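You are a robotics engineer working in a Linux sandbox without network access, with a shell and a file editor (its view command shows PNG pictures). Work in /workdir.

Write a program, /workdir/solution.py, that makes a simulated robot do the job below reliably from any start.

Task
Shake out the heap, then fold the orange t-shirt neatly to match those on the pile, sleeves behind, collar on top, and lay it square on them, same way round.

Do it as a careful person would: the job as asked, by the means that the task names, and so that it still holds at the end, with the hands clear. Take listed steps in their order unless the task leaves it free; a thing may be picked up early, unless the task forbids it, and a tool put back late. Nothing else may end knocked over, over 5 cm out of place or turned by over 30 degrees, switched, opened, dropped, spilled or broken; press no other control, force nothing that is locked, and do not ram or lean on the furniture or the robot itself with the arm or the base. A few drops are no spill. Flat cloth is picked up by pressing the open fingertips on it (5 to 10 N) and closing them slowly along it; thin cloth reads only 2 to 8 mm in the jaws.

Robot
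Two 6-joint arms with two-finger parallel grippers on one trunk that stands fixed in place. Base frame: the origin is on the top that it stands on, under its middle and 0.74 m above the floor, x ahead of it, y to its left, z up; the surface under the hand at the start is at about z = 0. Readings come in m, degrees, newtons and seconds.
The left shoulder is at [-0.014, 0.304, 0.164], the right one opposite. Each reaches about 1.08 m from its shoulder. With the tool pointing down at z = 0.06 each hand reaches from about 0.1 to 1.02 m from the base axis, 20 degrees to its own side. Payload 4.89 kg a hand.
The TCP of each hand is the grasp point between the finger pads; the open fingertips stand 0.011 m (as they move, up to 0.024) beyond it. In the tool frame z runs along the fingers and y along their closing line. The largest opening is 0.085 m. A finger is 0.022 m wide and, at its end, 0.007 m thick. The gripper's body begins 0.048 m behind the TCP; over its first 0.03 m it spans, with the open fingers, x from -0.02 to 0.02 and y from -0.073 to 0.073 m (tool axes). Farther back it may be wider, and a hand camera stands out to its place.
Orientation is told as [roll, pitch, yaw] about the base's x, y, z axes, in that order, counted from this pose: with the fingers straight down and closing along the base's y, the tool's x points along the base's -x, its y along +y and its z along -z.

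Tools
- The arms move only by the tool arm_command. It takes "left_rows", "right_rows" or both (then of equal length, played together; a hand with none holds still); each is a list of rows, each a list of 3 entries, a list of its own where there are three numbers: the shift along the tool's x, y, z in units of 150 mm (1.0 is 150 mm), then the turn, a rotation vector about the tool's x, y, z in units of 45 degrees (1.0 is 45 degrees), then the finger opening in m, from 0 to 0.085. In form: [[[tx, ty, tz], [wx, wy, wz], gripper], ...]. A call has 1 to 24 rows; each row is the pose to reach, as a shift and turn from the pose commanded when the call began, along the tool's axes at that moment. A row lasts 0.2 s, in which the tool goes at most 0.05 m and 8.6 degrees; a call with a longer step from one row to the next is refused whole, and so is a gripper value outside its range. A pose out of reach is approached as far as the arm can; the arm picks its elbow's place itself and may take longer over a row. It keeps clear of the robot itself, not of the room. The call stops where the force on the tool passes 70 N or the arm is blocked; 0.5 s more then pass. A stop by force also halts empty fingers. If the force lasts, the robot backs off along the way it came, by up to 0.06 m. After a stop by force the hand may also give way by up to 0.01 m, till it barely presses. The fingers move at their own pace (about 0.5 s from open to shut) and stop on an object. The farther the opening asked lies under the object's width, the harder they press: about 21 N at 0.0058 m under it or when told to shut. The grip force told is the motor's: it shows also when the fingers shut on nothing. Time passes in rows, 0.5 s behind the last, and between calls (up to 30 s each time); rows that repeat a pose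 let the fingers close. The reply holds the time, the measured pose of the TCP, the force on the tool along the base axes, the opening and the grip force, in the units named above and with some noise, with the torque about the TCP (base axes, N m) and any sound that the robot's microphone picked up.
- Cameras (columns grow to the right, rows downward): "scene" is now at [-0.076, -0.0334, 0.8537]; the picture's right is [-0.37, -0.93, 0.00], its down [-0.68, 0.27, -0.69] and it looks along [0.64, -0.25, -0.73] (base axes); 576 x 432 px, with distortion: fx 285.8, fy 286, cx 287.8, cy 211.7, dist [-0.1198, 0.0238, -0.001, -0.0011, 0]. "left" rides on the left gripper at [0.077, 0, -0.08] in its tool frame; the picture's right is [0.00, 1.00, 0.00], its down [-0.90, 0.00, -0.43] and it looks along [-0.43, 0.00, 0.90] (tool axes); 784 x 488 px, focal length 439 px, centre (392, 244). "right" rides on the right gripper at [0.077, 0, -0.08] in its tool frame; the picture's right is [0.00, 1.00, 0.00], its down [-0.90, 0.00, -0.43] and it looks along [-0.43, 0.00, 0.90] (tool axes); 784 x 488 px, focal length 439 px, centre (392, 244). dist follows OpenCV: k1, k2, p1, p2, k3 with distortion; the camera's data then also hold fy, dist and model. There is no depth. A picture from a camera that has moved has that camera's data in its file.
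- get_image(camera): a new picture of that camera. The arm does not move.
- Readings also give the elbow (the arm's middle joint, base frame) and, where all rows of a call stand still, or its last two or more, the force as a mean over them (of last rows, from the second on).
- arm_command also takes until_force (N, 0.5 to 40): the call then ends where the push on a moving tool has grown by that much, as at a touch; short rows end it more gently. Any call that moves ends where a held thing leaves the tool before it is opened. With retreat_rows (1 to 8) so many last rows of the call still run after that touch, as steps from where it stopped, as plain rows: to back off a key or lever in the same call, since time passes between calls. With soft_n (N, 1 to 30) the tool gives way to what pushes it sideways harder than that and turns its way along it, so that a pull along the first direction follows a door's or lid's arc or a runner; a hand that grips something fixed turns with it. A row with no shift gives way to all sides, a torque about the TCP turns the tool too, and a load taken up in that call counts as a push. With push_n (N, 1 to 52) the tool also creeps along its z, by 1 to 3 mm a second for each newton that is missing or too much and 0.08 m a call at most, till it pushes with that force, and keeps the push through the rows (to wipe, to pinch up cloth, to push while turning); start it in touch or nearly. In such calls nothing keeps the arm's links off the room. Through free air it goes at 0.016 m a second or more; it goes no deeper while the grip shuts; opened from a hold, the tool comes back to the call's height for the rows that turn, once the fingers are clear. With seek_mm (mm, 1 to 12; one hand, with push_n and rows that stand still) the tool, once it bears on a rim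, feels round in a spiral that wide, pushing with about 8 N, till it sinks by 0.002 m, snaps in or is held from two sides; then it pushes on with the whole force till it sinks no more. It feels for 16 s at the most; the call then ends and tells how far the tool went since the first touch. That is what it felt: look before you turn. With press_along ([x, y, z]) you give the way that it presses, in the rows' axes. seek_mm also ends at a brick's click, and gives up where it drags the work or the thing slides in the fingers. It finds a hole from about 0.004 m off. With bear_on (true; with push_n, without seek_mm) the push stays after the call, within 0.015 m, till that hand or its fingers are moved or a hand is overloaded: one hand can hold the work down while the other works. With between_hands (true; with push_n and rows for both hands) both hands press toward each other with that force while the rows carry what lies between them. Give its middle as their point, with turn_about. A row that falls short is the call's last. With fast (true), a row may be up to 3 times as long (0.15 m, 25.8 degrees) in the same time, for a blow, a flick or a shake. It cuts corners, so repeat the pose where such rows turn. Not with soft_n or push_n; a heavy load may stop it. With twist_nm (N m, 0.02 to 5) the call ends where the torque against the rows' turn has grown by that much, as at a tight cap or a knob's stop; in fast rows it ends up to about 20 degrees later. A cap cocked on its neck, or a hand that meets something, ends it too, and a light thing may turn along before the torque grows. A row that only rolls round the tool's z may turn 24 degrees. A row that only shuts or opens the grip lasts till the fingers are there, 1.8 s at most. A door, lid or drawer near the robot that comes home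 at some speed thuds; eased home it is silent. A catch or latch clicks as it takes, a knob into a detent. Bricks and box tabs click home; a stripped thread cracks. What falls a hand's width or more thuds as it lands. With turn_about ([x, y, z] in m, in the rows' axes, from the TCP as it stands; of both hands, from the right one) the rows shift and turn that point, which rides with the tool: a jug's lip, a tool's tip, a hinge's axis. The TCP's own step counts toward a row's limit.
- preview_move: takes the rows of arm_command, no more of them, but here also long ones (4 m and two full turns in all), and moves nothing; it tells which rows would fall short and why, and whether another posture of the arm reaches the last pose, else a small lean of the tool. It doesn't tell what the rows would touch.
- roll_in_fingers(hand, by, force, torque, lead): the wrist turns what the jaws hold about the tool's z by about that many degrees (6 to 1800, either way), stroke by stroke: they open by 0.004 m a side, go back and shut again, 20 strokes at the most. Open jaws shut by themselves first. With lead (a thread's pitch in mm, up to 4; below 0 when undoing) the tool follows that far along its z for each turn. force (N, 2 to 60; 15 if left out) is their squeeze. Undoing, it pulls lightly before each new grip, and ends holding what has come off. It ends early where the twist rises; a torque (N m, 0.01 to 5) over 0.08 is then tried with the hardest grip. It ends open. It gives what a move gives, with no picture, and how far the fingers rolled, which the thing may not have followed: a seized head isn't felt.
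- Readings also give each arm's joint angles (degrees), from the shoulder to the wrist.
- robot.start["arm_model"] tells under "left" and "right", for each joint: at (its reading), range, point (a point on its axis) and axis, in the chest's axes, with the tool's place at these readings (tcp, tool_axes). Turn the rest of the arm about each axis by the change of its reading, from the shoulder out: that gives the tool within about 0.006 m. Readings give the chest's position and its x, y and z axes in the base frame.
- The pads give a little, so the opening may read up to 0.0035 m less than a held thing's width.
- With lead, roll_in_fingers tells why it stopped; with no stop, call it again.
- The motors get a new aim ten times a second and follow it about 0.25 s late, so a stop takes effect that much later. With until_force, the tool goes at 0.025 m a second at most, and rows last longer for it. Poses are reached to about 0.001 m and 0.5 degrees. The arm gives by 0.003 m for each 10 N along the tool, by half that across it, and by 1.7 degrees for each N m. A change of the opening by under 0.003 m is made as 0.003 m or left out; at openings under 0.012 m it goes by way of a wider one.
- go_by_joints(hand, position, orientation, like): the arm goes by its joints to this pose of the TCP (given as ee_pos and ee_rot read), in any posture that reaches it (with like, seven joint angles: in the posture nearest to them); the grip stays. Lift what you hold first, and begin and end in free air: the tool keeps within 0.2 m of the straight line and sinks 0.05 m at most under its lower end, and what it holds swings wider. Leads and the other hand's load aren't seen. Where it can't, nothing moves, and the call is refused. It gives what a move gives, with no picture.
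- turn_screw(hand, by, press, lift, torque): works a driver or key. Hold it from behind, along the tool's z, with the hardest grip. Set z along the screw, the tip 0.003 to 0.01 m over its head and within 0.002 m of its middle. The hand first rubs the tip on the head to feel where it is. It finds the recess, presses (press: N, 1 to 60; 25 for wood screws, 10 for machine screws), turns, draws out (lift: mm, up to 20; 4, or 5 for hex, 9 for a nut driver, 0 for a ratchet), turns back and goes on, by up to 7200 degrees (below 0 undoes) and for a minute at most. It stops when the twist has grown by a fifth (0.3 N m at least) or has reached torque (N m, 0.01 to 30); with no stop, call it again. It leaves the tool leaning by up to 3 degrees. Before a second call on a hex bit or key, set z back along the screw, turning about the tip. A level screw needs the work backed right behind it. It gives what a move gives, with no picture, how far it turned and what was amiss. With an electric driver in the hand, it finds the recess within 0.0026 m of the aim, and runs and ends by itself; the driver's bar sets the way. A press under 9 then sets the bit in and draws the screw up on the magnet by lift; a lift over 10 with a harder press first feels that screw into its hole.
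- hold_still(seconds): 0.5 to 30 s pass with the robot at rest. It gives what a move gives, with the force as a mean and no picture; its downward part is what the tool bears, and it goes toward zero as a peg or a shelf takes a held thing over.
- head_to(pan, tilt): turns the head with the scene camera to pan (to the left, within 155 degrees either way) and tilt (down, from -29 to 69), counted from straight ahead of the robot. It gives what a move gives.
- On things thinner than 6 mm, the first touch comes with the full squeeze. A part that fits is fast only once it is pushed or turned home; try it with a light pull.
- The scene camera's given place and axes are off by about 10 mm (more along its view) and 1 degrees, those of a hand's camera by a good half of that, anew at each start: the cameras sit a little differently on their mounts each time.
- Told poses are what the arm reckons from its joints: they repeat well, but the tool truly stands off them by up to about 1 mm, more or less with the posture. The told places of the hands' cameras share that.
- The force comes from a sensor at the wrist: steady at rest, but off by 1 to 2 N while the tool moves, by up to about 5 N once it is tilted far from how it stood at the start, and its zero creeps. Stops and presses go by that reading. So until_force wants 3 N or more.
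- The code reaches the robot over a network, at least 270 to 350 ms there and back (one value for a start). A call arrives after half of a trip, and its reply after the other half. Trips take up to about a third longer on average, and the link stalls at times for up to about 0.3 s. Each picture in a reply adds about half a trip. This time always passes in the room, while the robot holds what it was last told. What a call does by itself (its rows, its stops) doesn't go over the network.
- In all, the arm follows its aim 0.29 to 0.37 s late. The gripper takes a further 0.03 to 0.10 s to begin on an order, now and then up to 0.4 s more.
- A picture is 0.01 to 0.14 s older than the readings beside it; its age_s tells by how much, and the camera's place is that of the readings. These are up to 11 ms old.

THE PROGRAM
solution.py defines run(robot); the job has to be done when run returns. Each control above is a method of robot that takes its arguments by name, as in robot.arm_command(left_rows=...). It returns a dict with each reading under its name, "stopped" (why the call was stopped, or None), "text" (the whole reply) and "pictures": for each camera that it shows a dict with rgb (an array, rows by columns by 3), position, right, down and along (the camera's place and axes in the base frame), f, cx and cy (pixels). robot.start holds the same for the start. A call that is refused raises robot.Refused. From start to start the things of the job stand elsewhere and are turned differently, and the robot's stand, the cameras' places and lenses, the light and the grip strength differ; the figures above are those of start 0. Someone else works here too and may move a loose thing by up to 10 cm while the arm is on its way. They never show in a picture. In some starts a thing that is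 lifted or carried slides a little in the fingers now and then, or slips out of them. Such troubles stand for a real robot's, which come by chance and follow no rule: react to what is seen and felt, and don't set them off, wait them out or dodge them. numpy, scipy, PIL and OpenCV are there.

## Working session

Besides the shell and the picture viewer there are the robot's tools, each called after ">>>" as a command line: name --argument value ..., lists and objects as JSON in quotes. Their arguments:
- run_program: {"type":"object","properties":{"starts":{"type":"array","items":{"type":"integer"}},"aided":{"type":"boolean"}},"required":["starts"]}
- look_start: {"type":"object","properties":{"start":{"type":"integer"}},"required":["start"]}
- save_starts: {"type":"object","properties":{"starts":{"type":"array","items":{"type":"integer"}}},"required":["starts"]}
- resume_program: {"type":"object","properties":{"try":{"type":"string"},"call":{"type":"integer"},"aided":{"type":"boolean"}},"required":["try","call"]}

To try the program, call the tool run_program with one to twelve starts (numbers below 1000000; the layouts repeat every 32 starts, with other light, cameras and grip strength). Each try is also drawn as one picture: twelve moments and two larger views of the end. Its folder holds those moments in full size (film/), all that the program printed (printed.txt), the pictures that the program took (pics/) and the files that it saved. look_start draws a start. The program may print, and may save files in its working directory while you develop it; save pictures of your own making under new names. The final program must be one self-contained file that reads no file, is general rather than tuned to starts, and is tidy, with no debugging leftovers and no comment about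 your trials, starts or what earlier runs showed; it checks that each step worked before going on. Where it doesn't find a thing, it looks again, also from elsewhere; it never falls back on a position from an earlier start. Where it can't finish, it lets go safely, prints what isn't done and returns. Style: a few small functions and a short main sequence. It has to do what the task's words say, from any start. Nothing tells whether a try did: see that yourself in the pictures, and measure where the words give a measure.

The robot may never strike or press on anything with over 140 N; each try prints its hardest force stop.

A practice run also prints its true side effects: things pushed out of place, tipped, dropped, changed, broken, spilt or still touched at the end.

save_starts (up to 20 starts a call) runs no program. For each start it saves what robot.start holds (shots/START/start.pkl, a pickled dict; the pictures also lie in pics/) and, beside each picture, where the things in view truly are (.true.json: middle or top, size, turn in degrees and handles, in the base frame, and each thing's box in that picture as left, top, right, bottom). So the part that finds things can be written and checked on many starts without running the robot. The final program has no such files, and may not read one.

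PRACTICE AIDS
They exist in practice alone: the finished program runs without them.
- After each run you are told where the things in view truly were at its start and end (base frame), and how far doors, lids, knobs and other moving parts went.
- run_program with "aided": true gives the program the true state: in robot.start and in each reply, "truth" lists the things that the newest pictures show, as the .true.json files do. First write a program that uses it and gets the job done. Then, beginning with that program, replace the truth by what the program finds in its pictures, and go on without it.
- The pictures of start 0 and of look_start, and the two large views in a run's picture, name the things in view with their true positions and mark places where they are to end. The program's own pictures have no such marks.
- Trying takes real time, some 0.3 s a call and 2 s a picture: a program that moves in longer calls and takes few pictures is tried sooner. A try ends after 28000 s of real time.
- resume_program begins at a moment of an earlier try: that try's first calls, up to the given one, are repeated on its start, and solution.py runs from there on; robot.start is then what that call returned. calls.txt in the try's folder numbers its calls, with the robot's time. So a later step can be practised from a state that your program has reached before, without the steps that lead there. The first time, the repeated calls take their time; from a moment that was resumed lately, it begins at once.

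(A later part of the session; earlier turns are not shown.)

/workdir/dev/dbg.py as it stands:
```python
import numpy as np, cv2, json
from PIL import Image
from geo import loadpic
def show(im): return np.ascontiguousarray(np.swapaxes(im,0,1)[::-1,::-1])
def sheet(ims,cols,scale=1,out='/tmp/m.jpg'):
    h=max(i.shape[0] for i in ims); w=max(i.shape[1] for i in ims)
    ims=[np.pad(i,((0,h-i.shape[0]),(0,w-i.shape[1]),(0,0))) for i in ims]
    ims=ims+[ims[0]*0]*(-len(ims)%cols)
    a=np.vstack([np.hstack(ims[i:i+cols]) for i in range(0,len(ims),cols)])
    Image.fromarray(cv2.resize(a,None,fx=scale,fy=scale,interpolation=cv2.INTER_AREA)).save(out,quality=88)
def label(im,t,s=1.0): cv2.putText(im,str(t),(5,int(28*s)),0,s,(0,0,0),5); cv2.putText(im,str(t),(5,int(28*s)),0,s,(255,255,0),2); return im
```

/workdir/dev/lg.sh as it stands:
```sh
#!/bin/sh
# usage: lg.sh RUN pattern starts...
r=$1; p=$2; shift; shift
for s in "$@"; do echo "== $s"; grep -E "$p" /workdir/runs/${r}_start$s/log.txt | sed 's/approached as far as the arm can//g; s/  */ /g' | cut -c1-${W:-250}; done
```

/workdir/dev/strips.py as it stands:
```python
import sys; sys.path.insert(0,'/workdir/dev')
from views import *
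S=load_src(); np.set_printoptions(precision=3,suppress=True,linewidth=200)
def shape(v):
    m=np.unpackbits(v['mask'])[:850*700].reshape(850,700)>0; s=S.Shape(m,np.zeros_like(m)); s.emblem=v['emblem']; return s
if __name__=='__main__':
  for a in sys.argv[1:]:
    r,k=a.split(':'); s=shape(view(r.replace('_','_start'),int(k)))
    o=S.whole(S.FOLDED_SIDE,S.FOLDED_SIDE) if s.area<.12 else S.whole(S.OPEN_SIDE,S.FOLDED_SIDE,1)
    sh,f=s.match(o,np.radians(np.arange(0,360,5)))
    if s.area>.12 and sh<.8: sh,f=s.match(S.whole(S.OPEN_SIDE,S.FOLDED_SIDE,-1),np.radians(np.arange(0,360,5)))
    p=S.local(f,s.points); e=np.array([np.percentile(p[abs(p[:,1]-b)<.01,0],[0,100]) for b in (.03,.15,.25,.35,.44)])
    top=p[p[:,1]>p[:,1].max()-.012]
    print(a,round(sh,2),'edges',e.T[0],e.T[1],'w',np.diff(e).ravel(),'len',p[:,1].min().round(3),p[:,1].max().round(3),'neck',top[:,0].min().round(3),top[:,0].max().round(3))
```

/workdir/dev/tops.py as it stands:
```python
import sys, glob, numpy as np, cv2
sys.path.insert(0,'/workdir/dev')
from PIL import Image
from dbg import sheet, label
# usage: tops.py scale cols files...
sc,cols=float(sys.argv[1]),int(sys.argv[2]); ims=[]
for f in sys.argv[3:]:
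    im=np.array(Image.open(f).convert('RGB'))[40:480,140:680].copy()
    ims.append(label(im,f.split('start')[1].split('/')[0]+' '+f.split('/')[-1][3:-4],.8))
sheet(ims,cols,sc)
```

>>> run_program --starts '[96,97,98,99,100,101,103,104,105,106,110,111]' --aided true

```text
start 96: the program ran to its end; ended at 203 s after 75 calls; force stops 0; side effects: none; picture: runs/010_start96/film.png
truly, at the start (base frame, m): orange t-shirt middle [0.45, -0.391, 0.002], its own corners (two of the hem, then the upper outer ends) [[0.502, -0.705, 0.002], [0.762, -0.449, 0.003], [0.557, -0.109, 0.003], [0.165, -0.494, 0.003]], the middle of its top edge [0.293, -0.232, 0.002], 100% lying open; folded orange t-shirt middle [0.253, 0.147, 0.031], turned 135.0 degrees; folded orange t-shirt middle [0.249, 0.139, 0.01], turned 132.0 degrees
truly, at the end (base frame, m): orange t-shirt middle [0.256, 0.153, 0.052], its own corners (two of the hem, then the upper outer ends) [[0.206, 0.049, 0.051], [0.186, 0.107, 0.052], [0.187, 0.121, 0.052], [0.258, 0.085, 0.05]], the middle of its top edge [0.151, 0.084, 0.044], 31% lying open; folded orange t-shirt middle [0.253, 0.147, 0.031], turned 135.0 degrees; folded orange t-shirt middle [0.249, 0.139, 0.01], turned 132.0 degrees

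start 97: the program ran to its end; ended at 466 s after 164 calls; force stops 0; side effects: none; picture: runs/010_start97/film.png
truly, at the start (base frame, m): orange t-shirt middle [0.456, -0.384, 0.002], its own corners (two of the hem, then the upper outer ends) [[0.507, -0.697, 0.002], [0.768, -0.442, 0.003], [0.564, -0.101, 0.003], [0.171, -0.485, 0.003]], the middle of its top edge [0.3, -0.223, 0.002], 100% lying open; folded orange t-shirt middle [0.248, 0.115, 0.031], turned 140.0 degrees; folded orange t-shirt middle [0.245, 0.101, 0.01], turned 137.0 degrees
truly, at the end (base frame, m): orange t-shirt middle [0.484, -0.252, 0.004], its own corners (two of the hem, then the upper outer ends) [[0.53, -0.552, 0.014], [0.251, -0.42, 0.004], [0.285, -0.05, 0.001], [0.756, -0.258, 0.01]], the middle of its top edge [0.567, -0.055, 0.002], 92% lying open
starting again: the shirt did not come down flat

start 98: the program ran to its end; ended at 201 s after 73 calls; force stops 0; side effects: none; picture: runs/010_start98/film.png
truly, at the start (base frame, m): orange t-shirt middle [0.452, -0.32, 0.002], its own corners (two of the hem, then the upper outer ends) [[0.504, -0.633, 0.002], [0.764, -0.377, 0.003], [0.559, -0.037, 0.003], [0.167, -0.422, 0.003]], the middle of its top edge [0.295, -0.16, 0.002], 100% lying open; folded orange t-shirt middle [0.257, 0.182, 0.031], turned 142.0 degrees; folded orange t-shirt middle [0.256, 0.166, 0.01], turned 140.0 degrees
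truly, at the end (base frame, m): orange t-shirt middle [0.259, 0.186, 0.05], its own corners (two of the hem, then the upper outer ends) [[0.238, 0.074, 0.049], [0.131, 0.146, 0.044], [0.205, 0.128, 0.047], [0.233, 0.109, 0.049]], the middle of its top edge [0.184, 0.088, 0.041], 33% lying open; folded orange t-shirt middle [0.253, 0.186, 0.031], turned 143.0 degrees; folded orange t-shirt middle [0.255, 0.167, 0.01], turned 140.0 degrees

start 99: the program ran to its end; ended at 203 s after 74 calls; force stops 0; side effects: none; picture: runs/010_start99/film.png
truly, at the start (base frame, m): orange t-shirt middle [0.457, -0.311, 0.002], its own corners (two of the hem, then the upper outer ends) [[0.513, -0.623, 0.002], [0.77, -0.364, 0.003], [0.56, -0.027, 0.003], [0.174, -0.416, 0.003]], the middle of its top edge [0.298, -0.153, 0.002], 100% lying open; folded orange t-shirt middle [0.254, 0.175, 0.031], turned 137.0 degrees; folded orange t-shirt middle [0.252, 0.165, 0.01], turned 135.0 degrees
truly, at the end (base frame, m): orange t-shirt middle [0.269, 0.194, 0.053], its own corners (two of the hem, then the upper outer ends) [[0.223, 0.034, 0.052], [0.165, 0.132, 0.043], [0.262, 0.18, 0.046], [0.23, 0.219, 0.053]], the middle of its top edge [0.194, 0.122, 0.057], 30% lying open; folded orange t-shirt middle [0.254, 0.175, 0.031], turned 137.0 degrees; folded orange t-shirt middle [0.252, 0.165, 0.01], turned 135.0 degrees

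start 100: the program ran to its end; ended at 186 s after 68 calls; force stops 0; side effects: none; picture: runs/010_start100/film.png
truly, at the start (base frame, m): orange t-shirt middle [0.477, -0.295, 0.002], its own corners (two of the hem, then the upper outer ends) [[0.533, -0.608, 0.002], [0.789, -0.349, 0.003], [0.58, -0.011, 0.003], [0.193, -0.401, 0.003]], the middle of its top edge [0.318, -0.138, 0.002], 100% lying open; folded orange t-shirt middle [0.269, 0.187, 0.031], turned 133.0 degrees; folded orange t-shirt middle [0.264, 0.179, 0.01], turned 131.0 degrees
truly, at the end (base frame, m): orange t-shirt middle [0.269, 0.191, 0.052], its own corners (two of the hem, then the upper outer ends) [[0.237, 0.099, 0.053], [0.16, 0.173, 0.052], [0.196, 0.148, 0.052], [0.208, 0.154, 0.053]], the middle of its top edge [0.174, 0.104, 0.035], 33% lying open; folded orange t-shirt middle [0.264, 0.179, 0.01], turned 131.0 degrees

start 101: the program ran to its end; ended at 201 s after 71 calls; force stops 0; side effects: none; picture: runs/010_start101/film.png
truly, at the start (base frame, m): orange t-shirt middle [0.449, -0.326, 0.002], its own corners (two of the hem, then the upper outer ends) [[0.503, -0.638, 0.002], [0.762, -0.381, 0.003], [0.554, -0.042, 0.003], [0.165, -0.43, 0.003]], the middle of its top edge [0.291, -0.167, 0.002], 100% lying open; folded orange t-shirt middle [0.258, 0.186, 0.031], turned 146.0 degrees; folded orange t-shirt middle [0.259, 0.169, 0.01], turned 144.0 degrees
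truly, at the end (base frame, m): orange t-shirt middle [0.282, 0.203, 0.053], its own corners (two of the hem, then the upper outer ends) [[0.248, 0.04, 0.051], [0.193, 0.136, 0.043], [0.324, 0.161, 0.058], [0.271, 0.229, 0.054]], the middle of its top edge [0.24, 0.121, 0.052], 29% lying open; folded orange t-shirt middle [0.258, 0.186, 0.031], turned 146.0 degrees; folded orange t-shirt middle [0.259, 0.169, 0.01], turned 144.0 degrees

start 103: the program ran to its end; ended at 193 s after 72 calls; force stops 0; side effects: none; picture: runs/010_start103/film.png
truly, at the start (base frame, m): orange t-shirt middle [0.463, -0.3, 0.002], its own corners (two of the hem, then the upper outer ends) [[0.52, -0.613, 0.002], [0.776, -0.353, 0.003], [0.566, -0.016, 0.003], [0.18, -0.407, 0.003]], the middle of its top edge [0.304, -0.143, 0.002], 100% lying open; folded orange t-shirt middle [0.265, 0.192, 0.031], turned 134.0 degrees; folded orange t-shirt middle [0.261, 0.185, 0.01], turned 131.0 degrees
truly, at the end (base frame, m): orange t-shirt middle [0.291, 0.2, 0.051], its own corners (two of the hem, then the upper outer ends) [[0.234, 0.033, 0.034], [0.186, 0.173, 0.043], [0.293, 0.2, 0.046], [0.259, 0.225, 0.052]], the middle of its top edge [0.217, 0.129, 0.057], 30% lying open; folded orange t-shirt middle [0.265, 0.192, 0.031], turned 134.0 degrees; folded orange t-shirt middle [0.261, 0.185, 0.01], turned 131.0 degrees

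start 104: the program ran to its end; ended at 193 s after 71 calls; force stops 0; side effects: none; picture: runs/010_start104/film.png
truly, at the start (base frame, m): orange t-shirt middle [0.466, -0.299, 0.002], its own corners (two of the hem, then the upper outer ends) [[0.514, -0.613, 0.002], [0.777, -0.361, 0.003], [0.576, -0.018, 0.003], [0.18, -0.398, 0.003]], the middle of its top edge [0.31, -0.138, 0.002], 100% lying open; folded orange t-shirt middle [0.24, 0.186, 0.031], turned 139.0 degrees; folded orange t-shirt middle [0.237, 0.173, 0.01], turned 136.0 degrees
truly, at the end (base frame, m): orange t-shirt middle [0.24, 0.194, 0.05], its own corners (two of the hem, then the upper outer ends) [[0.213, 0.098, 0.047], [0.133, 0.186, 0.051], [0.119, 0.187, 0.054], [0.17, 0.147, 0.049]], the middle of its top edge [0.167, 0.081, 0.033], 34% lying open; folded orange t-shirt middle [0.237, 0.173, 0.01], turned 136.0 degrees

start 105: the program ran to its end; ended at 249 s after 88 calls; force stops 1, the hardest at 103 N; side effects: none; picture: runs/010_start105/film.png
truly, at the start (base frame, m): orange t-shirt middle [0.459, -0.368, 0.002], its own corners (two of the hem, then the upper outer ends) [[0.516, -0.68, 0.002], [0.772, -0.42, 0.003], [0.561, -0.084, 0.003], [0.176, -0.475, 0.003]], the middle of its top edge [0.299, -0.211, 0.002], 100% lying open; folded orange t-shirt middle [0.25, 0.109, 0.031], turned 137.0 degrees; folded orange t-shirt middle [0.247, 0.099, 0.01], turned 135.0 degrees
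truly, at the end (base frame, m): orange t-shirt middle [0.27, 0.125, 0.052], its own corners (two of the hem, then the upper outer ends) [[0.201, -0.044, 0.03], [0.088, 0.05, 0.028], [0.323, 0.1, 0.055], [0.278, 0.142, 0.046]], the middle of its top edge [0.226, 0.068, 0.048], 33% lying open; folded orange t-shirt middle [0.25, 0.109, 0.031], turned 137.0 degrees; folded orange t-shirt middle [0.247, 0.099, 0.01], turned 135.0 degrees
starting again: the arms cannot make that move
starting again: a hand met something

start 106: the program ran to its end; ended at 193 s after 75 calls; force stops 0; side effects: none; picture: runs/010_start106/film.png
truly, at the start (base frame, m): orange t-shirt middle [0.453, -0.311, 0.002], its own corners (two of the hem, then the upper outer ends) [[0.508, -0.623, 0.002], [0.765, -0.365, 0.003], [0.556, -0.027, 0.003], [0.169, -0.416, 0.003]], the middle of its top edge [0.294, -0.153, 0.002], 100% lying open; folded orange t-shirt middle [0.282, 0.173, 0.031], turned 129.0 degrees; folded orange t-shirt middle [0.273, 0.169, 0.01], turned 126.0 degrees
truly, at the end (base frame, m): orange t-shirt middle [0.285, 0.174, 0.051], its own corners (two of the hem, then the upper outer ends) [[0.231, 0.095, 0.049], [0.183, 0.149, 0.052], [0.221, 0.143, 0.048], [0.217, 0.144, 0.051]], the middle of its top edge [0.179, 0.1, 0.037], 32% lying open; folded orange t-shirt middle [0.282, 0.173, 0.031], turned 129.0 degrees; folded orange t-shirt middle [0.273, 0.169, 0.01], turned 126.0 degrees

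start 110: the program ran to its end; ended at 193 s after 69 calls; force stops 0; side effects: none; picture: runs/010_start110/film.png
truly, at the start (base frame, m): orange t-shirt middle [0.431, -0.253, 0.002], its own corners (two of the hem, then the upper outer ends) [[0.485, -0.566, 0.002], [0.744, -0.309, 0.003], [0.537, 0.03, 0.003], [0.147, -0.356, 0.003]], the middle of its top edge [0.274, -0.094, 0.002], 100% lying open; folded orange t-shirt middle [0.244, 0.208, 0.031], turned 130.0 degrees; folded orange t-shirt middle [0.237, 0.203, 0.01], turned 127.0 degrees
truly, at the end (base frame, m): orange t-shirt middle [0.247, 0.216, 0.052], its own corners (two of the hem, then the upper outer ends) [[0.185, 0.12, 0.052], [0.128, 0.193, 0.051], [0.179, 0.192, 0.054], [0.184, 0.188, 0.053]], the middle of its top edge [0.155, 0.139, 0.044], 31% lying open; folded orange t-shirt middle [0.244, 0.208, 0.031], turned 130.0 degrees; folded orange t-shirt middle [0.237, 0.203, 0.01], turned 127.0 degrees

start 111: the program ran to its end; ended at 189 s after 74 calls; force stops 0; side effects: none; picture: runs/010_start111/film.png
truly, at the start (base frame, m): orange t-shirt middle [0.458, -0.307, 0.002], its own corners (two of the hem, then the upper outer ends) [[0.515, -0.619, 0.002], [0.771, -0.36, 0.003], [0.561, -0.022, 0.003], [0.175, -0.413, 0.003]], the middle of its top edge [0.299, -0.149, 0.002], 100% lying open; folded orange t-shirt middle [0.264, 0.185, 0.031], turned 141.0 degrees; folded orange t-shirt middle [0.261, 0.17, 0.01], turned 138.0 degrees
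truly, at the end (base frame, m): orange t-shirt middle [0.286, 0.206, 0.052], its own corners (two of the hem, then the upper outer ends) [[0.254, 0.044, 0.053], [0.171, 0.151, 0.043], [0.308, 0.194, 0.046], [0.241, 0.225, 0.051]], the middle of its top edge [0.22, 0.125, 0.048], 31% lying open; folded orange t-shirt middle [0.264, 0.185, 0.031], turned 141.0 degrees; folded orange t-shirt middle [0.261, 0.17, 0.01], turned 138.0 degrees
```

```bash
cd /workdir; python3 dev/crop.py 0.72 6 $(for s in 96 100 104 98 106 110; do echo 010_$s:-2:.015; done) $(for s in 96 100 104 98 106 110; do echo 010_$s:-1:.056; done)  $(for s in 101 105 99 103 111; do echo 010_$s:-2:.015; done) 010_97:3 $(for s in 101 105 99 103 111; do echo 010_$s:-1:.056; done)
```

```text
(no output)
```

View /tmp/m.jpg

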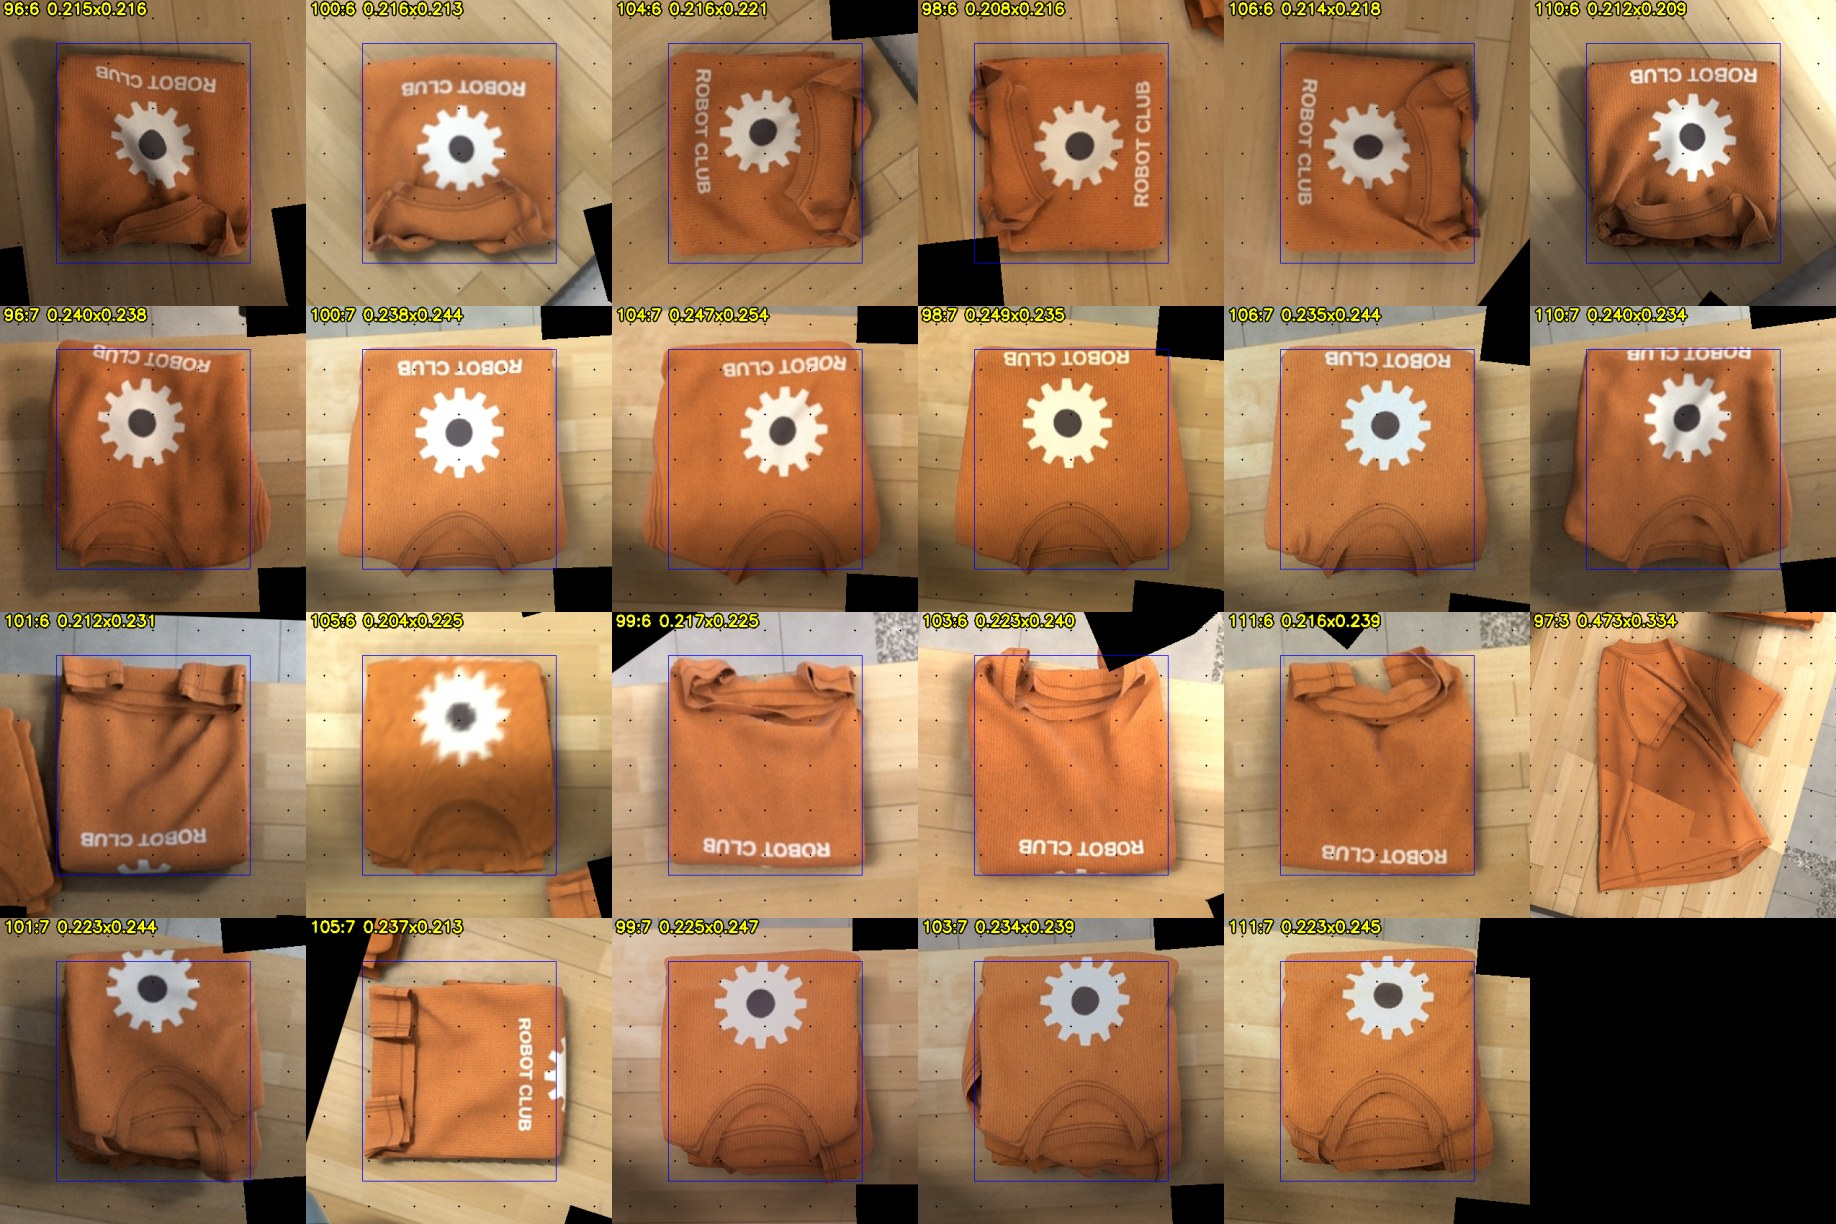

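```bash
cd /workdir; for s in 96 97 98 99 100 101 103 104 105 106 110 111; do echo -n "$s a$((s%3)) c$((s%4)): "; grep -E ">>|shut" runs/010_start$s/log.txt | sed 's/^\[[^]]*\] *//; s/deg w0.00/°/g; s/shut //; s/>> turn_over/A/; s/>> fold_side/B/; s/>> fold_across/C/; s/>> lay_on_pile/D/' | tr '\n' '|' | cut -c1-260; echo; done; W=230 sh dev/lg.sh 010 '.' 105 | grep -v truth | sed -n '/fold_across/,$p' | tail -32
```

```text
96 a0 c0: A|7 l 0deg w0.0 r 24°29|10 l 1°4|B|7 l 0°24 r 0°32|C|7 l 12°35 r 34°24|D|7 l 7°61 r 42°29|10 r 42°4|

97 a1 c1: A|10 l 0°4 r 28°26|B|>> spread_by_side|10 l 0°23 r 0°2|>> spread_by_side|10 l 28°23 r 3°23|>> spread_by_side|10 l 0°23 r 2°23|>> spread_by_side|10 l 0°23 r 3°26|>> dangle|10 r 1°33|>> spread_by_ends|10 l 1°36 r 2°36|>> spread_by_side|10 l 43deg w0.0 r 14°2|10 

98 a2 c2: A|10 l 0deg w0.0 r 25°32|10 l 0°32|B|10 l 0°4 r 11°24|C|10 l 12°32 r 12°36|D|10 l 12°76 r 12°56|

99 a0 c3: A|7 l 41°16 r 14°32|10 l 41°4|B|7 l 0°29 r 13°19|C|7 l 12°36 r 12°32|D|7 l 12°79 r 1°72|

100 a1 c0: A|10 l 11°39 r 22°39|B|10 l 0°35 r 26°27|C|10 l 12°39 r 12°31|D|10 l 12°59 r 3°66|

101 a2 c1: A|10 l 0deg w0.0 r 25°37|10 l 1°43|B|10 l 0°37 r 11°19|C|10 l 16°37 r 18°31|D|10 l 12°56 r 12°84|

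103 a1 c3: A|10 l 17°36 r 24deg w0.0|10 r 24°4|B|10 l 0°29 r 26°22|C|10 l 15°36 r 12°4|D|10 l 12°47 r 3°68|

104 a2 c0: A|10 l 14deg w0.0 r 23deg w0.0|10 l 14°56 r 23°4|B|10 l 0°19 r 1°19|C|10 l 12°32 r 12°43|D|10 l 13°56 r 3°56|

105 a0 c1: A|A|7 l 0°21 r 25°21|10 l 0°4 r 25°21|10 r 25°36|B|7 l 1°27 r 5°23|C|7 l 17°32 r 16°44|D|7 l 17°92 r 1°76|

106 a1 c2: A|10 l 42deg w0.0 r 13°43|10 l 41°24|10 l 41°32|B|10 l 1°32 r 20°2|C|10 l 12°41 r 18°36|D|10 l 14°52 r 2°6|

110 a2 c2: A|10 l 5deg w0.0 r 24°19|10 l 6°46 r 25°61|B|10 l 1°42 r 1°23|C|10 l 12°34 r 12°46|D|10 l 13°57 r 2°76|

111 a0 c3: A|7 l 32°27 r 22°2|10 r 22°32|B|7 l 0°24 r 16°24|C|7 l 13°32 r 12°24|D|7 l 13°76 r 4°76|

[ 814 170 #60] >> fold_across
[ 839 186 #66] picture 5 look 3
[ 839 186 #66] look Shape(area 0.100 c [ 0.452 -0.284] emb None) 
[ 839 186 #66] match (0.990, [ 0.661 -0.401 2.632]) 
[ 839 186 #66] plan (0, (16, 2, 6)) 
[ 849 194 #69] aim [ 0. -0.] [ 0. -0.]
[ 893 200 #71] shut 7 l 17deg w0.0032 r 16deg w0.0044
[ 893 200 #71] pinch l[ 0.685 -0.321 0.005][-29. -4. 16.] F[1. 2. 6.] w0.0032 r[ 0.6 -0.468 0.005][-29. -15. -6.] F[-1. -0. 6.] w0.0044
[ 985 206 #72] release l[ 0.248 -0.079 0.023][-29. 6. 10.] F[1. 0. 0.] w0.0032 r[ 0.168 -0.229 0.025][-29. 11. 10.] F[-0. -1. 0.] w0.004
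[ 1029 209 #74] fold_across [ 0.34 -0.222 2.632] 
[ 1029 209 #74] >> lay_on_pile
[ 1036 212 #76] picture 6 down 1
[ 1036 212 #76] look_down Shape(area 0.045 c [0.247 0.109] emb [0.29 0.145]) 
[ 1036 212 #76] rectangle ([0.248 0.11 0.793], [0.204 0.225]) 
[ 1043 217 #78] picture 7 down 1
[ 1043 217 #78] look_down Shape(area 0.050 c [ 0.278 -0.194] emb None) 
[ 1043 217 #78] rectangle ([ 0.278 -0.193 2.685], [0.213 0.237]) 
[ 1045 217 #78] plan (1, (19, 2, 6)) 
[ 1059 225 #81] aim [-0. -0.] [0.004 0.004]
[ 1221 234 #83] shut 7 l 17deg w0.0092 r 1deg w0.0076
[ 1221 234 #83] pinch l[ 0.407 -0.163 0.011][64. 7. 15.] F[1. 0. 8.] w0.0092 r[ 0.348 -0.287 0.007][64. -0. -0.] F[-1. 1. 6.] w0.0076
[ 1354 242 #85] call: right hand out of reach, : row 8 (row 8: the arm would meet the other arm; short by 0.013 m and 1.0 degrees) model 0.012 k55 l[0.384 0.126 0.061][-45. 40. 19.] F[-1. 0. -1.] w0.008 r[0.276 0.221 0.07 ][-44. 9
[ 1354 242 #85] release l[0.384 0.126 0.061][-45. 40. 19.] F[-1. 0. -1.] w0.008 r[0.276 0.221 0.07 ][-44. 9. 12.] F[ 0. -1. 0.] w0.0071
[ 1388 249 #88] call: stopped in row 9 (left hand): the force on the tool passed its limit at 103 N (the readings are from after the stop) (hand on the other arm); the commanded pose is now the measured one model 0.012 k51 l[0.374
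[ 1388 249 #88] !! look_down a hand met something
[ 1388 249 #88] !! lay_on_pile a hand met something
[ 1388 249 #88] end
```

```bash
cd /workdir; W=200 sh dev/lg.sh 010 '>>|!!|side \(|match|release|look Sh|call:' 97 | head -60; python3 dev/tops.py 0.6 5 runs/010_start97/top0[2-9]* runs/010_start97/top1*; for s in 96 98 99 100 101 103 104 106 110 111; do grep -c "call:" runs/010_start$s/log.txt; done | tr '\n' ' '
```

```text
== 97
[ 77 43 #19] look Shape(area 0.192 c [ 0.463 -0.39 ] emb [ 0.413 -0.338]) 
[ 77 43 #19] match (1.000, [ 0.639 -0.566 2.358]) 
[ 78 43 #19] match (1.000, [ 0.638 -0.569 2.348]) 
[ 78 43 #19] side ((2, 2), 0.770) 
[ 78 43 #19] >> turn_over
[ 578 84 #28] release l[ 0.235 -0.253 0.013][-29. 18. 10.] F[-0. -0. 0.] w0.0033 r[ 0.632 -0.477 0.014][-29. -15. -4.] F[ 0. -0. -0.] w0.0023
[ 606 88 #30] >> fold_side
[ 627 104 #36] look Shape(area 0.141 c [ 0.493 -0.239] emb None) 
[ 627 104 #36] match (0.681, [ 0.691 -0.404 2.65 ]) 
[ 627 104 #36] !! fold_side the shirt did not come down flat
[ 655 125 #43] look Shape(area 0.141 c [ 0.493 -0.239] emb None) 
[ 655 125 #43] side ((2, 2), 3.304) 
[ 655 125 #43] >> spread_by_side
[ 856 158 #54] release l[ 0.694 -0.263 0.014][35. -8. 3.] F[ 0. -1. 0.] w0.0023 r[ 0.369 -0.487 0.015][ 35. 11. -16.] F[ 0. 0. -1.] w0.002
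[ 890 167 #59] look Shape(area 0.140 c [ 0.416 -0.227] emb [ 0.344 -0.23 ]) 
[ 890 167 #59] side ((2, 2), 0.379) 
[ 890 167 #59] >> spread_by_side
[ 1158 205 #70] release l[ 0.694 -0.155 0.014][-123. 8. -4.] F[ 0. -0. 1.] w0.0023 r[ 0.48 -0.483 0.013][ 57. 17. -10.] F[-0. 1. -1.] w0.0023
[ 1208 217 #76] look Shape(area 0.143 c [ 0.433 -0.225] emb [ 0.375 -0.252]) 
[ 1208 217 #76] side ((2, 2), 0.747) 
[ 1208 217 #76] >> spread_by_side
[ 1377 245 #85] release l[ 0.71 -0.165 0.013][63. 7. 0.] F[-1. -0. 1.] w0.0023 r[ 0.541 -0.507 0.015][63. 10. 3.] F[-1. 1. 0.] w0.0023
[ 1405 256 #91] look Shape(area 0.147 c [ 0.449 -0.254] emb [ 0.393 -0.294]) 
[ 1405 256 #91] side ((2, 2), 0.476) 
[ 1405 256 #91] >> spread_by_side
[ 1535 288 #102] release l[ 0.715 -0.153 0.017][64. 7. -1.] F[-1. -1. 0.] w0.0023 r[ 0.542 -0.511 0.015][64. 11. 4.] F[-1. 1. -0.] w0.0026
[ 1556 299 #108] look Shape(area 0.150 c [ 0.457 -0.259] emb [ 0.406 -0.302]) 
[ 1556 299 #108] side ((2, 2), 0.774) 
[ 1556 299 #108] >> dangle
[ 1706 330 #116] release l[0.4 0.34 0.42][45. 0. -0.] F[-0. -0. 1.] w0.0851 r[ 0.586 -0.273 0.016][-31. 10. 17.] F[-1. 0. 1.] w0.0033
[ 1743 350 #126] look Shape(area 0.076 c [ 0.45 -0.532] emb None) 
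[ 1743 350 #126] side ((2, 2), 3.638) 
[ 1743 350 #126] >> spread_by_ends
[ 1904 390 #137] release l[ 0.71 -0.152 0.014][-125. 5. -4.] F[-1. -1. 0.] w0.0036 r[ 0.373 -0.623 0.012][54. 19. -4.] F[ 0. 1. -0.] w0.0036
[ 1928 402 #143] look Shape(area 0.109 c [ 0.457 -0.312] emb None) 
[ 1928 402 #143] side ((2, 2), 1.011) 
[ 1928 402 #143] >> spread_by_side
[ 1996 425 #150] call: model -0.013 k51 l[ 0.245 -0.288 0.009][-66. -18. 39.] F[ 0. -2. -1.] w0.0597 r[ 0.387 -0.607 0.004][-66. 6. -13.] F[ 1. 0. 10.] w0.002
[ 2008 427 #151] call: model -0.021 k51 l[ 0.252 -0.286 0.008][-66. -17. 39.] F[ 0. -1. 0.] w0.0601 r[ 0.387 -0.607 0.004][-66. 6. -13.] F[ 1. 0. 11.] w0.002
[ 2210 452 #158] release l[ 0.743 -0.205 0.014][-125. -3. 5.] F[-1. -1. 1.] w0.0036 r[ 0.516 -0.527 0.016][-126. 8. 0.] F[-0. 2. 1.] w0.0023
2 0 0 0 0 0 0 3 0 0 
```

View /tmp/m.jpg

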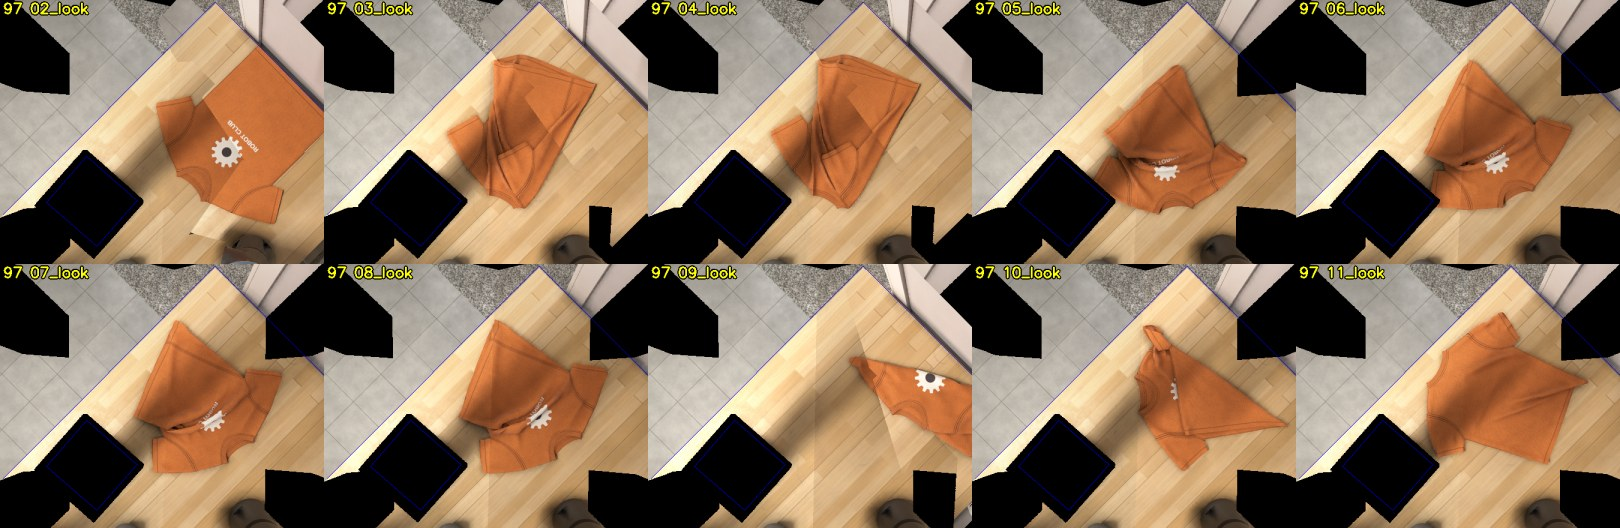

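```bash
cd /workdir; sed -n '22,34p' runs/010_start104/calls.txt | tr '\n' ';'; echo; W=330 sh dev/lg.sh 010 'aim|shut|pinch' 104 100 | head -12; W=420 sh dev/lg.sh 010 'call:' 96 105 106; grep -n "push_n" runs/002_start1/solution.py runs/004_start0/solution.py runs/005_start4/solution.py runs/006_start4/solution.py | cut -c1-220; grep -A14 "def pinch" runs/006_start4/solution.py
```

```text
22 58.8 s arm_command;23 64.9 s arm_command;24 67.4 s arm_command;25 68.8 s arm_command;26 74.9 s arm_command;27 79.0 s arm_command;28 81.0 s arm_command;29 85.7 s arm_command;30 87.2 s arm_command;31 89.5 s arm_command;32 95.3 s arm_command;33 97.2 s arm_command;34 97.6 s get_image;
== 104
[ 121 55 #21] aim [-0. 0.004] [0. 0.]
[ 208 65 #23] shut 10 l 14deg w0.0 r 23deg w0.0
[ 402 75 #26] shut 10 l 14deg w0.0056 r 23deg w0.004
[ 402 75 #26] pinch l[ 0.256 -0.222 0.004][-46. 10. -10.] F[-0. -1. 12.] w0.0056 r[ 0.559 -0.548 0.005][-46. -16. 16.] F[-0. 2. 8.] w0.004
[ 648 107 #39] aim [-0. -0.] [-0. -0.004]
[ 672 113 #41] shut 10 l 0deg w0.0019 r 1deg w0.0019
[ 672 113 #41] pinch l[ 0.264 -0.085 0.002][105. -0. -0.] F[-2. 2. 10.] w0.0019 r[ 0.439 -0.406 0.001][105. -0. 1.] F[-3. 1. 12.] w0.0019
[ 774 135 #51] aim [ 0. -0.] [-0. -0.]
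[ 875 144 #53] shut 10 l 12deg w0.0032 r 12deg w0.0043
[ 875 144 #53] pinch l[0.578 0.097 0.001][105. 12. 4.] F[-1. 0. 10.] w0.0032 r[0.427 0.041 0.003][-75. -12. -3.] F[-2. -1. 10.] w0.0043
[ 1045 170 #63] aim [ 0.004 -0. ] [ 0.004 -0. ]
== 96
[ 1124 177 #64] call: right hand out of reach, : row 4 (row 4: the arm would meet the other arm; short by 0.014 m and 5.0 degrees) model 0.008 k56 l[ 0.35 -0.346 0.01 ][37. -6. -4.] F[0. 1. 0.] w0.0451 r[ 0.444 -0.273 0.028][37. 34. 20.] F[-0. 0. 1.] w0.0451
[ 1314 187 #69] call: stopped in row 1 (left hand): the arm was blocked (arm near the other arm); the commanded pose is now the measured one model 0.004 k56 l[ 0.349 -0.347 0.007][37. -6. -4.] F[0. 0. 3.] w0.0061 r[ 0.441 -0.282 0.014][37. 33. 25.] F[-0. -0. 2.] w0.004
== 105
[ 1354 242 #85] call: right hand out of reach, : row 8 (row 8: the arm would meet the other arm; short by 0.013 m and 1.0 degrees) model 0.012 k55 l[0.384 0.126 0.061][-45. 40. 19.] F[-1. 0. -1.] w0.008 r[0.276 0.221 0.07 ][-44. 9. 12.] F[ 0. -1. 0.] w0.0071
[ 1388 249 #88] call: stopped in row 9 (left hand): the force on the tool passed its limit at 103 N (the readings are from after the stop) (hand on the other arm); the commanded pose is now the measured one model 0.012 k51 l[0.374 0.113 0.254][-38. 35. 7.] F[-0. 0. -1.] w0.0848 r[0.314 0.025 0.283][-36. 2. 8.] F[-1. 0. 0.] w0.0853
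== 106
[ 126 60 #22] call: left hand out of reach, : row 6 (row 6: the arm would meet the other arm; short by 0.003 m and 1.0 degrees) model -0.001 k52 l[ 0.231 -0.245 0.024][-45. 31. -25.] F[-0. -1. 1.] w0.04 r[ 0.552 -0.558 0.019][-45. -9. 13.] F[ 0. 0. -1.] w0.0405
[ 131 61 #23] call: left hand out of reach, : row 1 (row 1: the arm would meet the other arm; short by 0.012 m and 5.0 degrees) model -0.001 k52 l[ 0.231 -0.246 0.021][-45. 31. -26.] F[-0. -1. 1.] w0.04 r[ 0.552 -0.558 0.005][-45. -9. 9.] F[ 0. -0. -0.] w0.0405
[ 144 62 #24] call: left hand out of reach, : row 1 (row 1: the arm would meet the other arm; short by 0.008 m and 3.0 degrees) model -0.001 k52 l[ 0.231 -0.245 0.016][-45. 31. -28.] F[-0. -0. 1.] w0.04 r[ 0.551 -0.559 0.005][-45. -9. 9.] F[-0. -0. -0.] w0.0405
runs/004_start0/solution.py:59:    g.play({'left':[(P,R,w) for w in [.04,.04,.035,.03,.025,.02,.015,.01,.005,0,0,0]]}, push_n=7)
runs/005_start4/solution.py:80:    else: g.play({h:[(g.pos(h),g.R(h),x) for x in ws] for h in ('left','right')}, push_n=7)
runs/006_start4/solution.py:252:        c.play({h: [[*c.pose(h), w], [*c.pose(h), 0]] for h in P}, push_n=7)
def pinch(c, grips, w=.04, mode='push', thick=.003, hover=.05):
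    P = {h: c.settle(h, P3(g[0], thick), g[1], level=True) if len(g) < 3 else np.array([*g[0], thick, g[1], *g[2]]) for h, g in grips.items()}
    c.move({h: [*c.settle(h, P[h][:3] + [0, 0, hover + .08], P[h][3], P[h][4:6]), w] for h in P}, {h: c.settle(h, P[h][:3] + [0, 0, hover], P[h][3], P[h][4:6]) for h in P})
    for h in P: P[h][2] += .011 * np.sin(np.radians(norm(P[h][4:6])))
    if mode == 'push':
        c.move({h: P[h] for h in P}); c.log('down')
        c.play({h: [[*c.pose(h), w], [*c.pose(h), 0]] for h in P}, push_n=7)
    else:
        for h in P: P[h][2] -= .0045
        c.move({h: P[h] for h in P}); c.log('down')
        c.move({h: [*P[h] + [0, 0, .001, 0, 0, 0], 0] for h in P})
    c.log('pinched')
def carry(c, *steps, **kw):
    c.move(*[{h: c.settle(h, *a) for h, a in s.items()} for s in steps], **kw)
def release(c, hands, w=.03):grep: runs/002_start1/solution.py: No such file or directory
```

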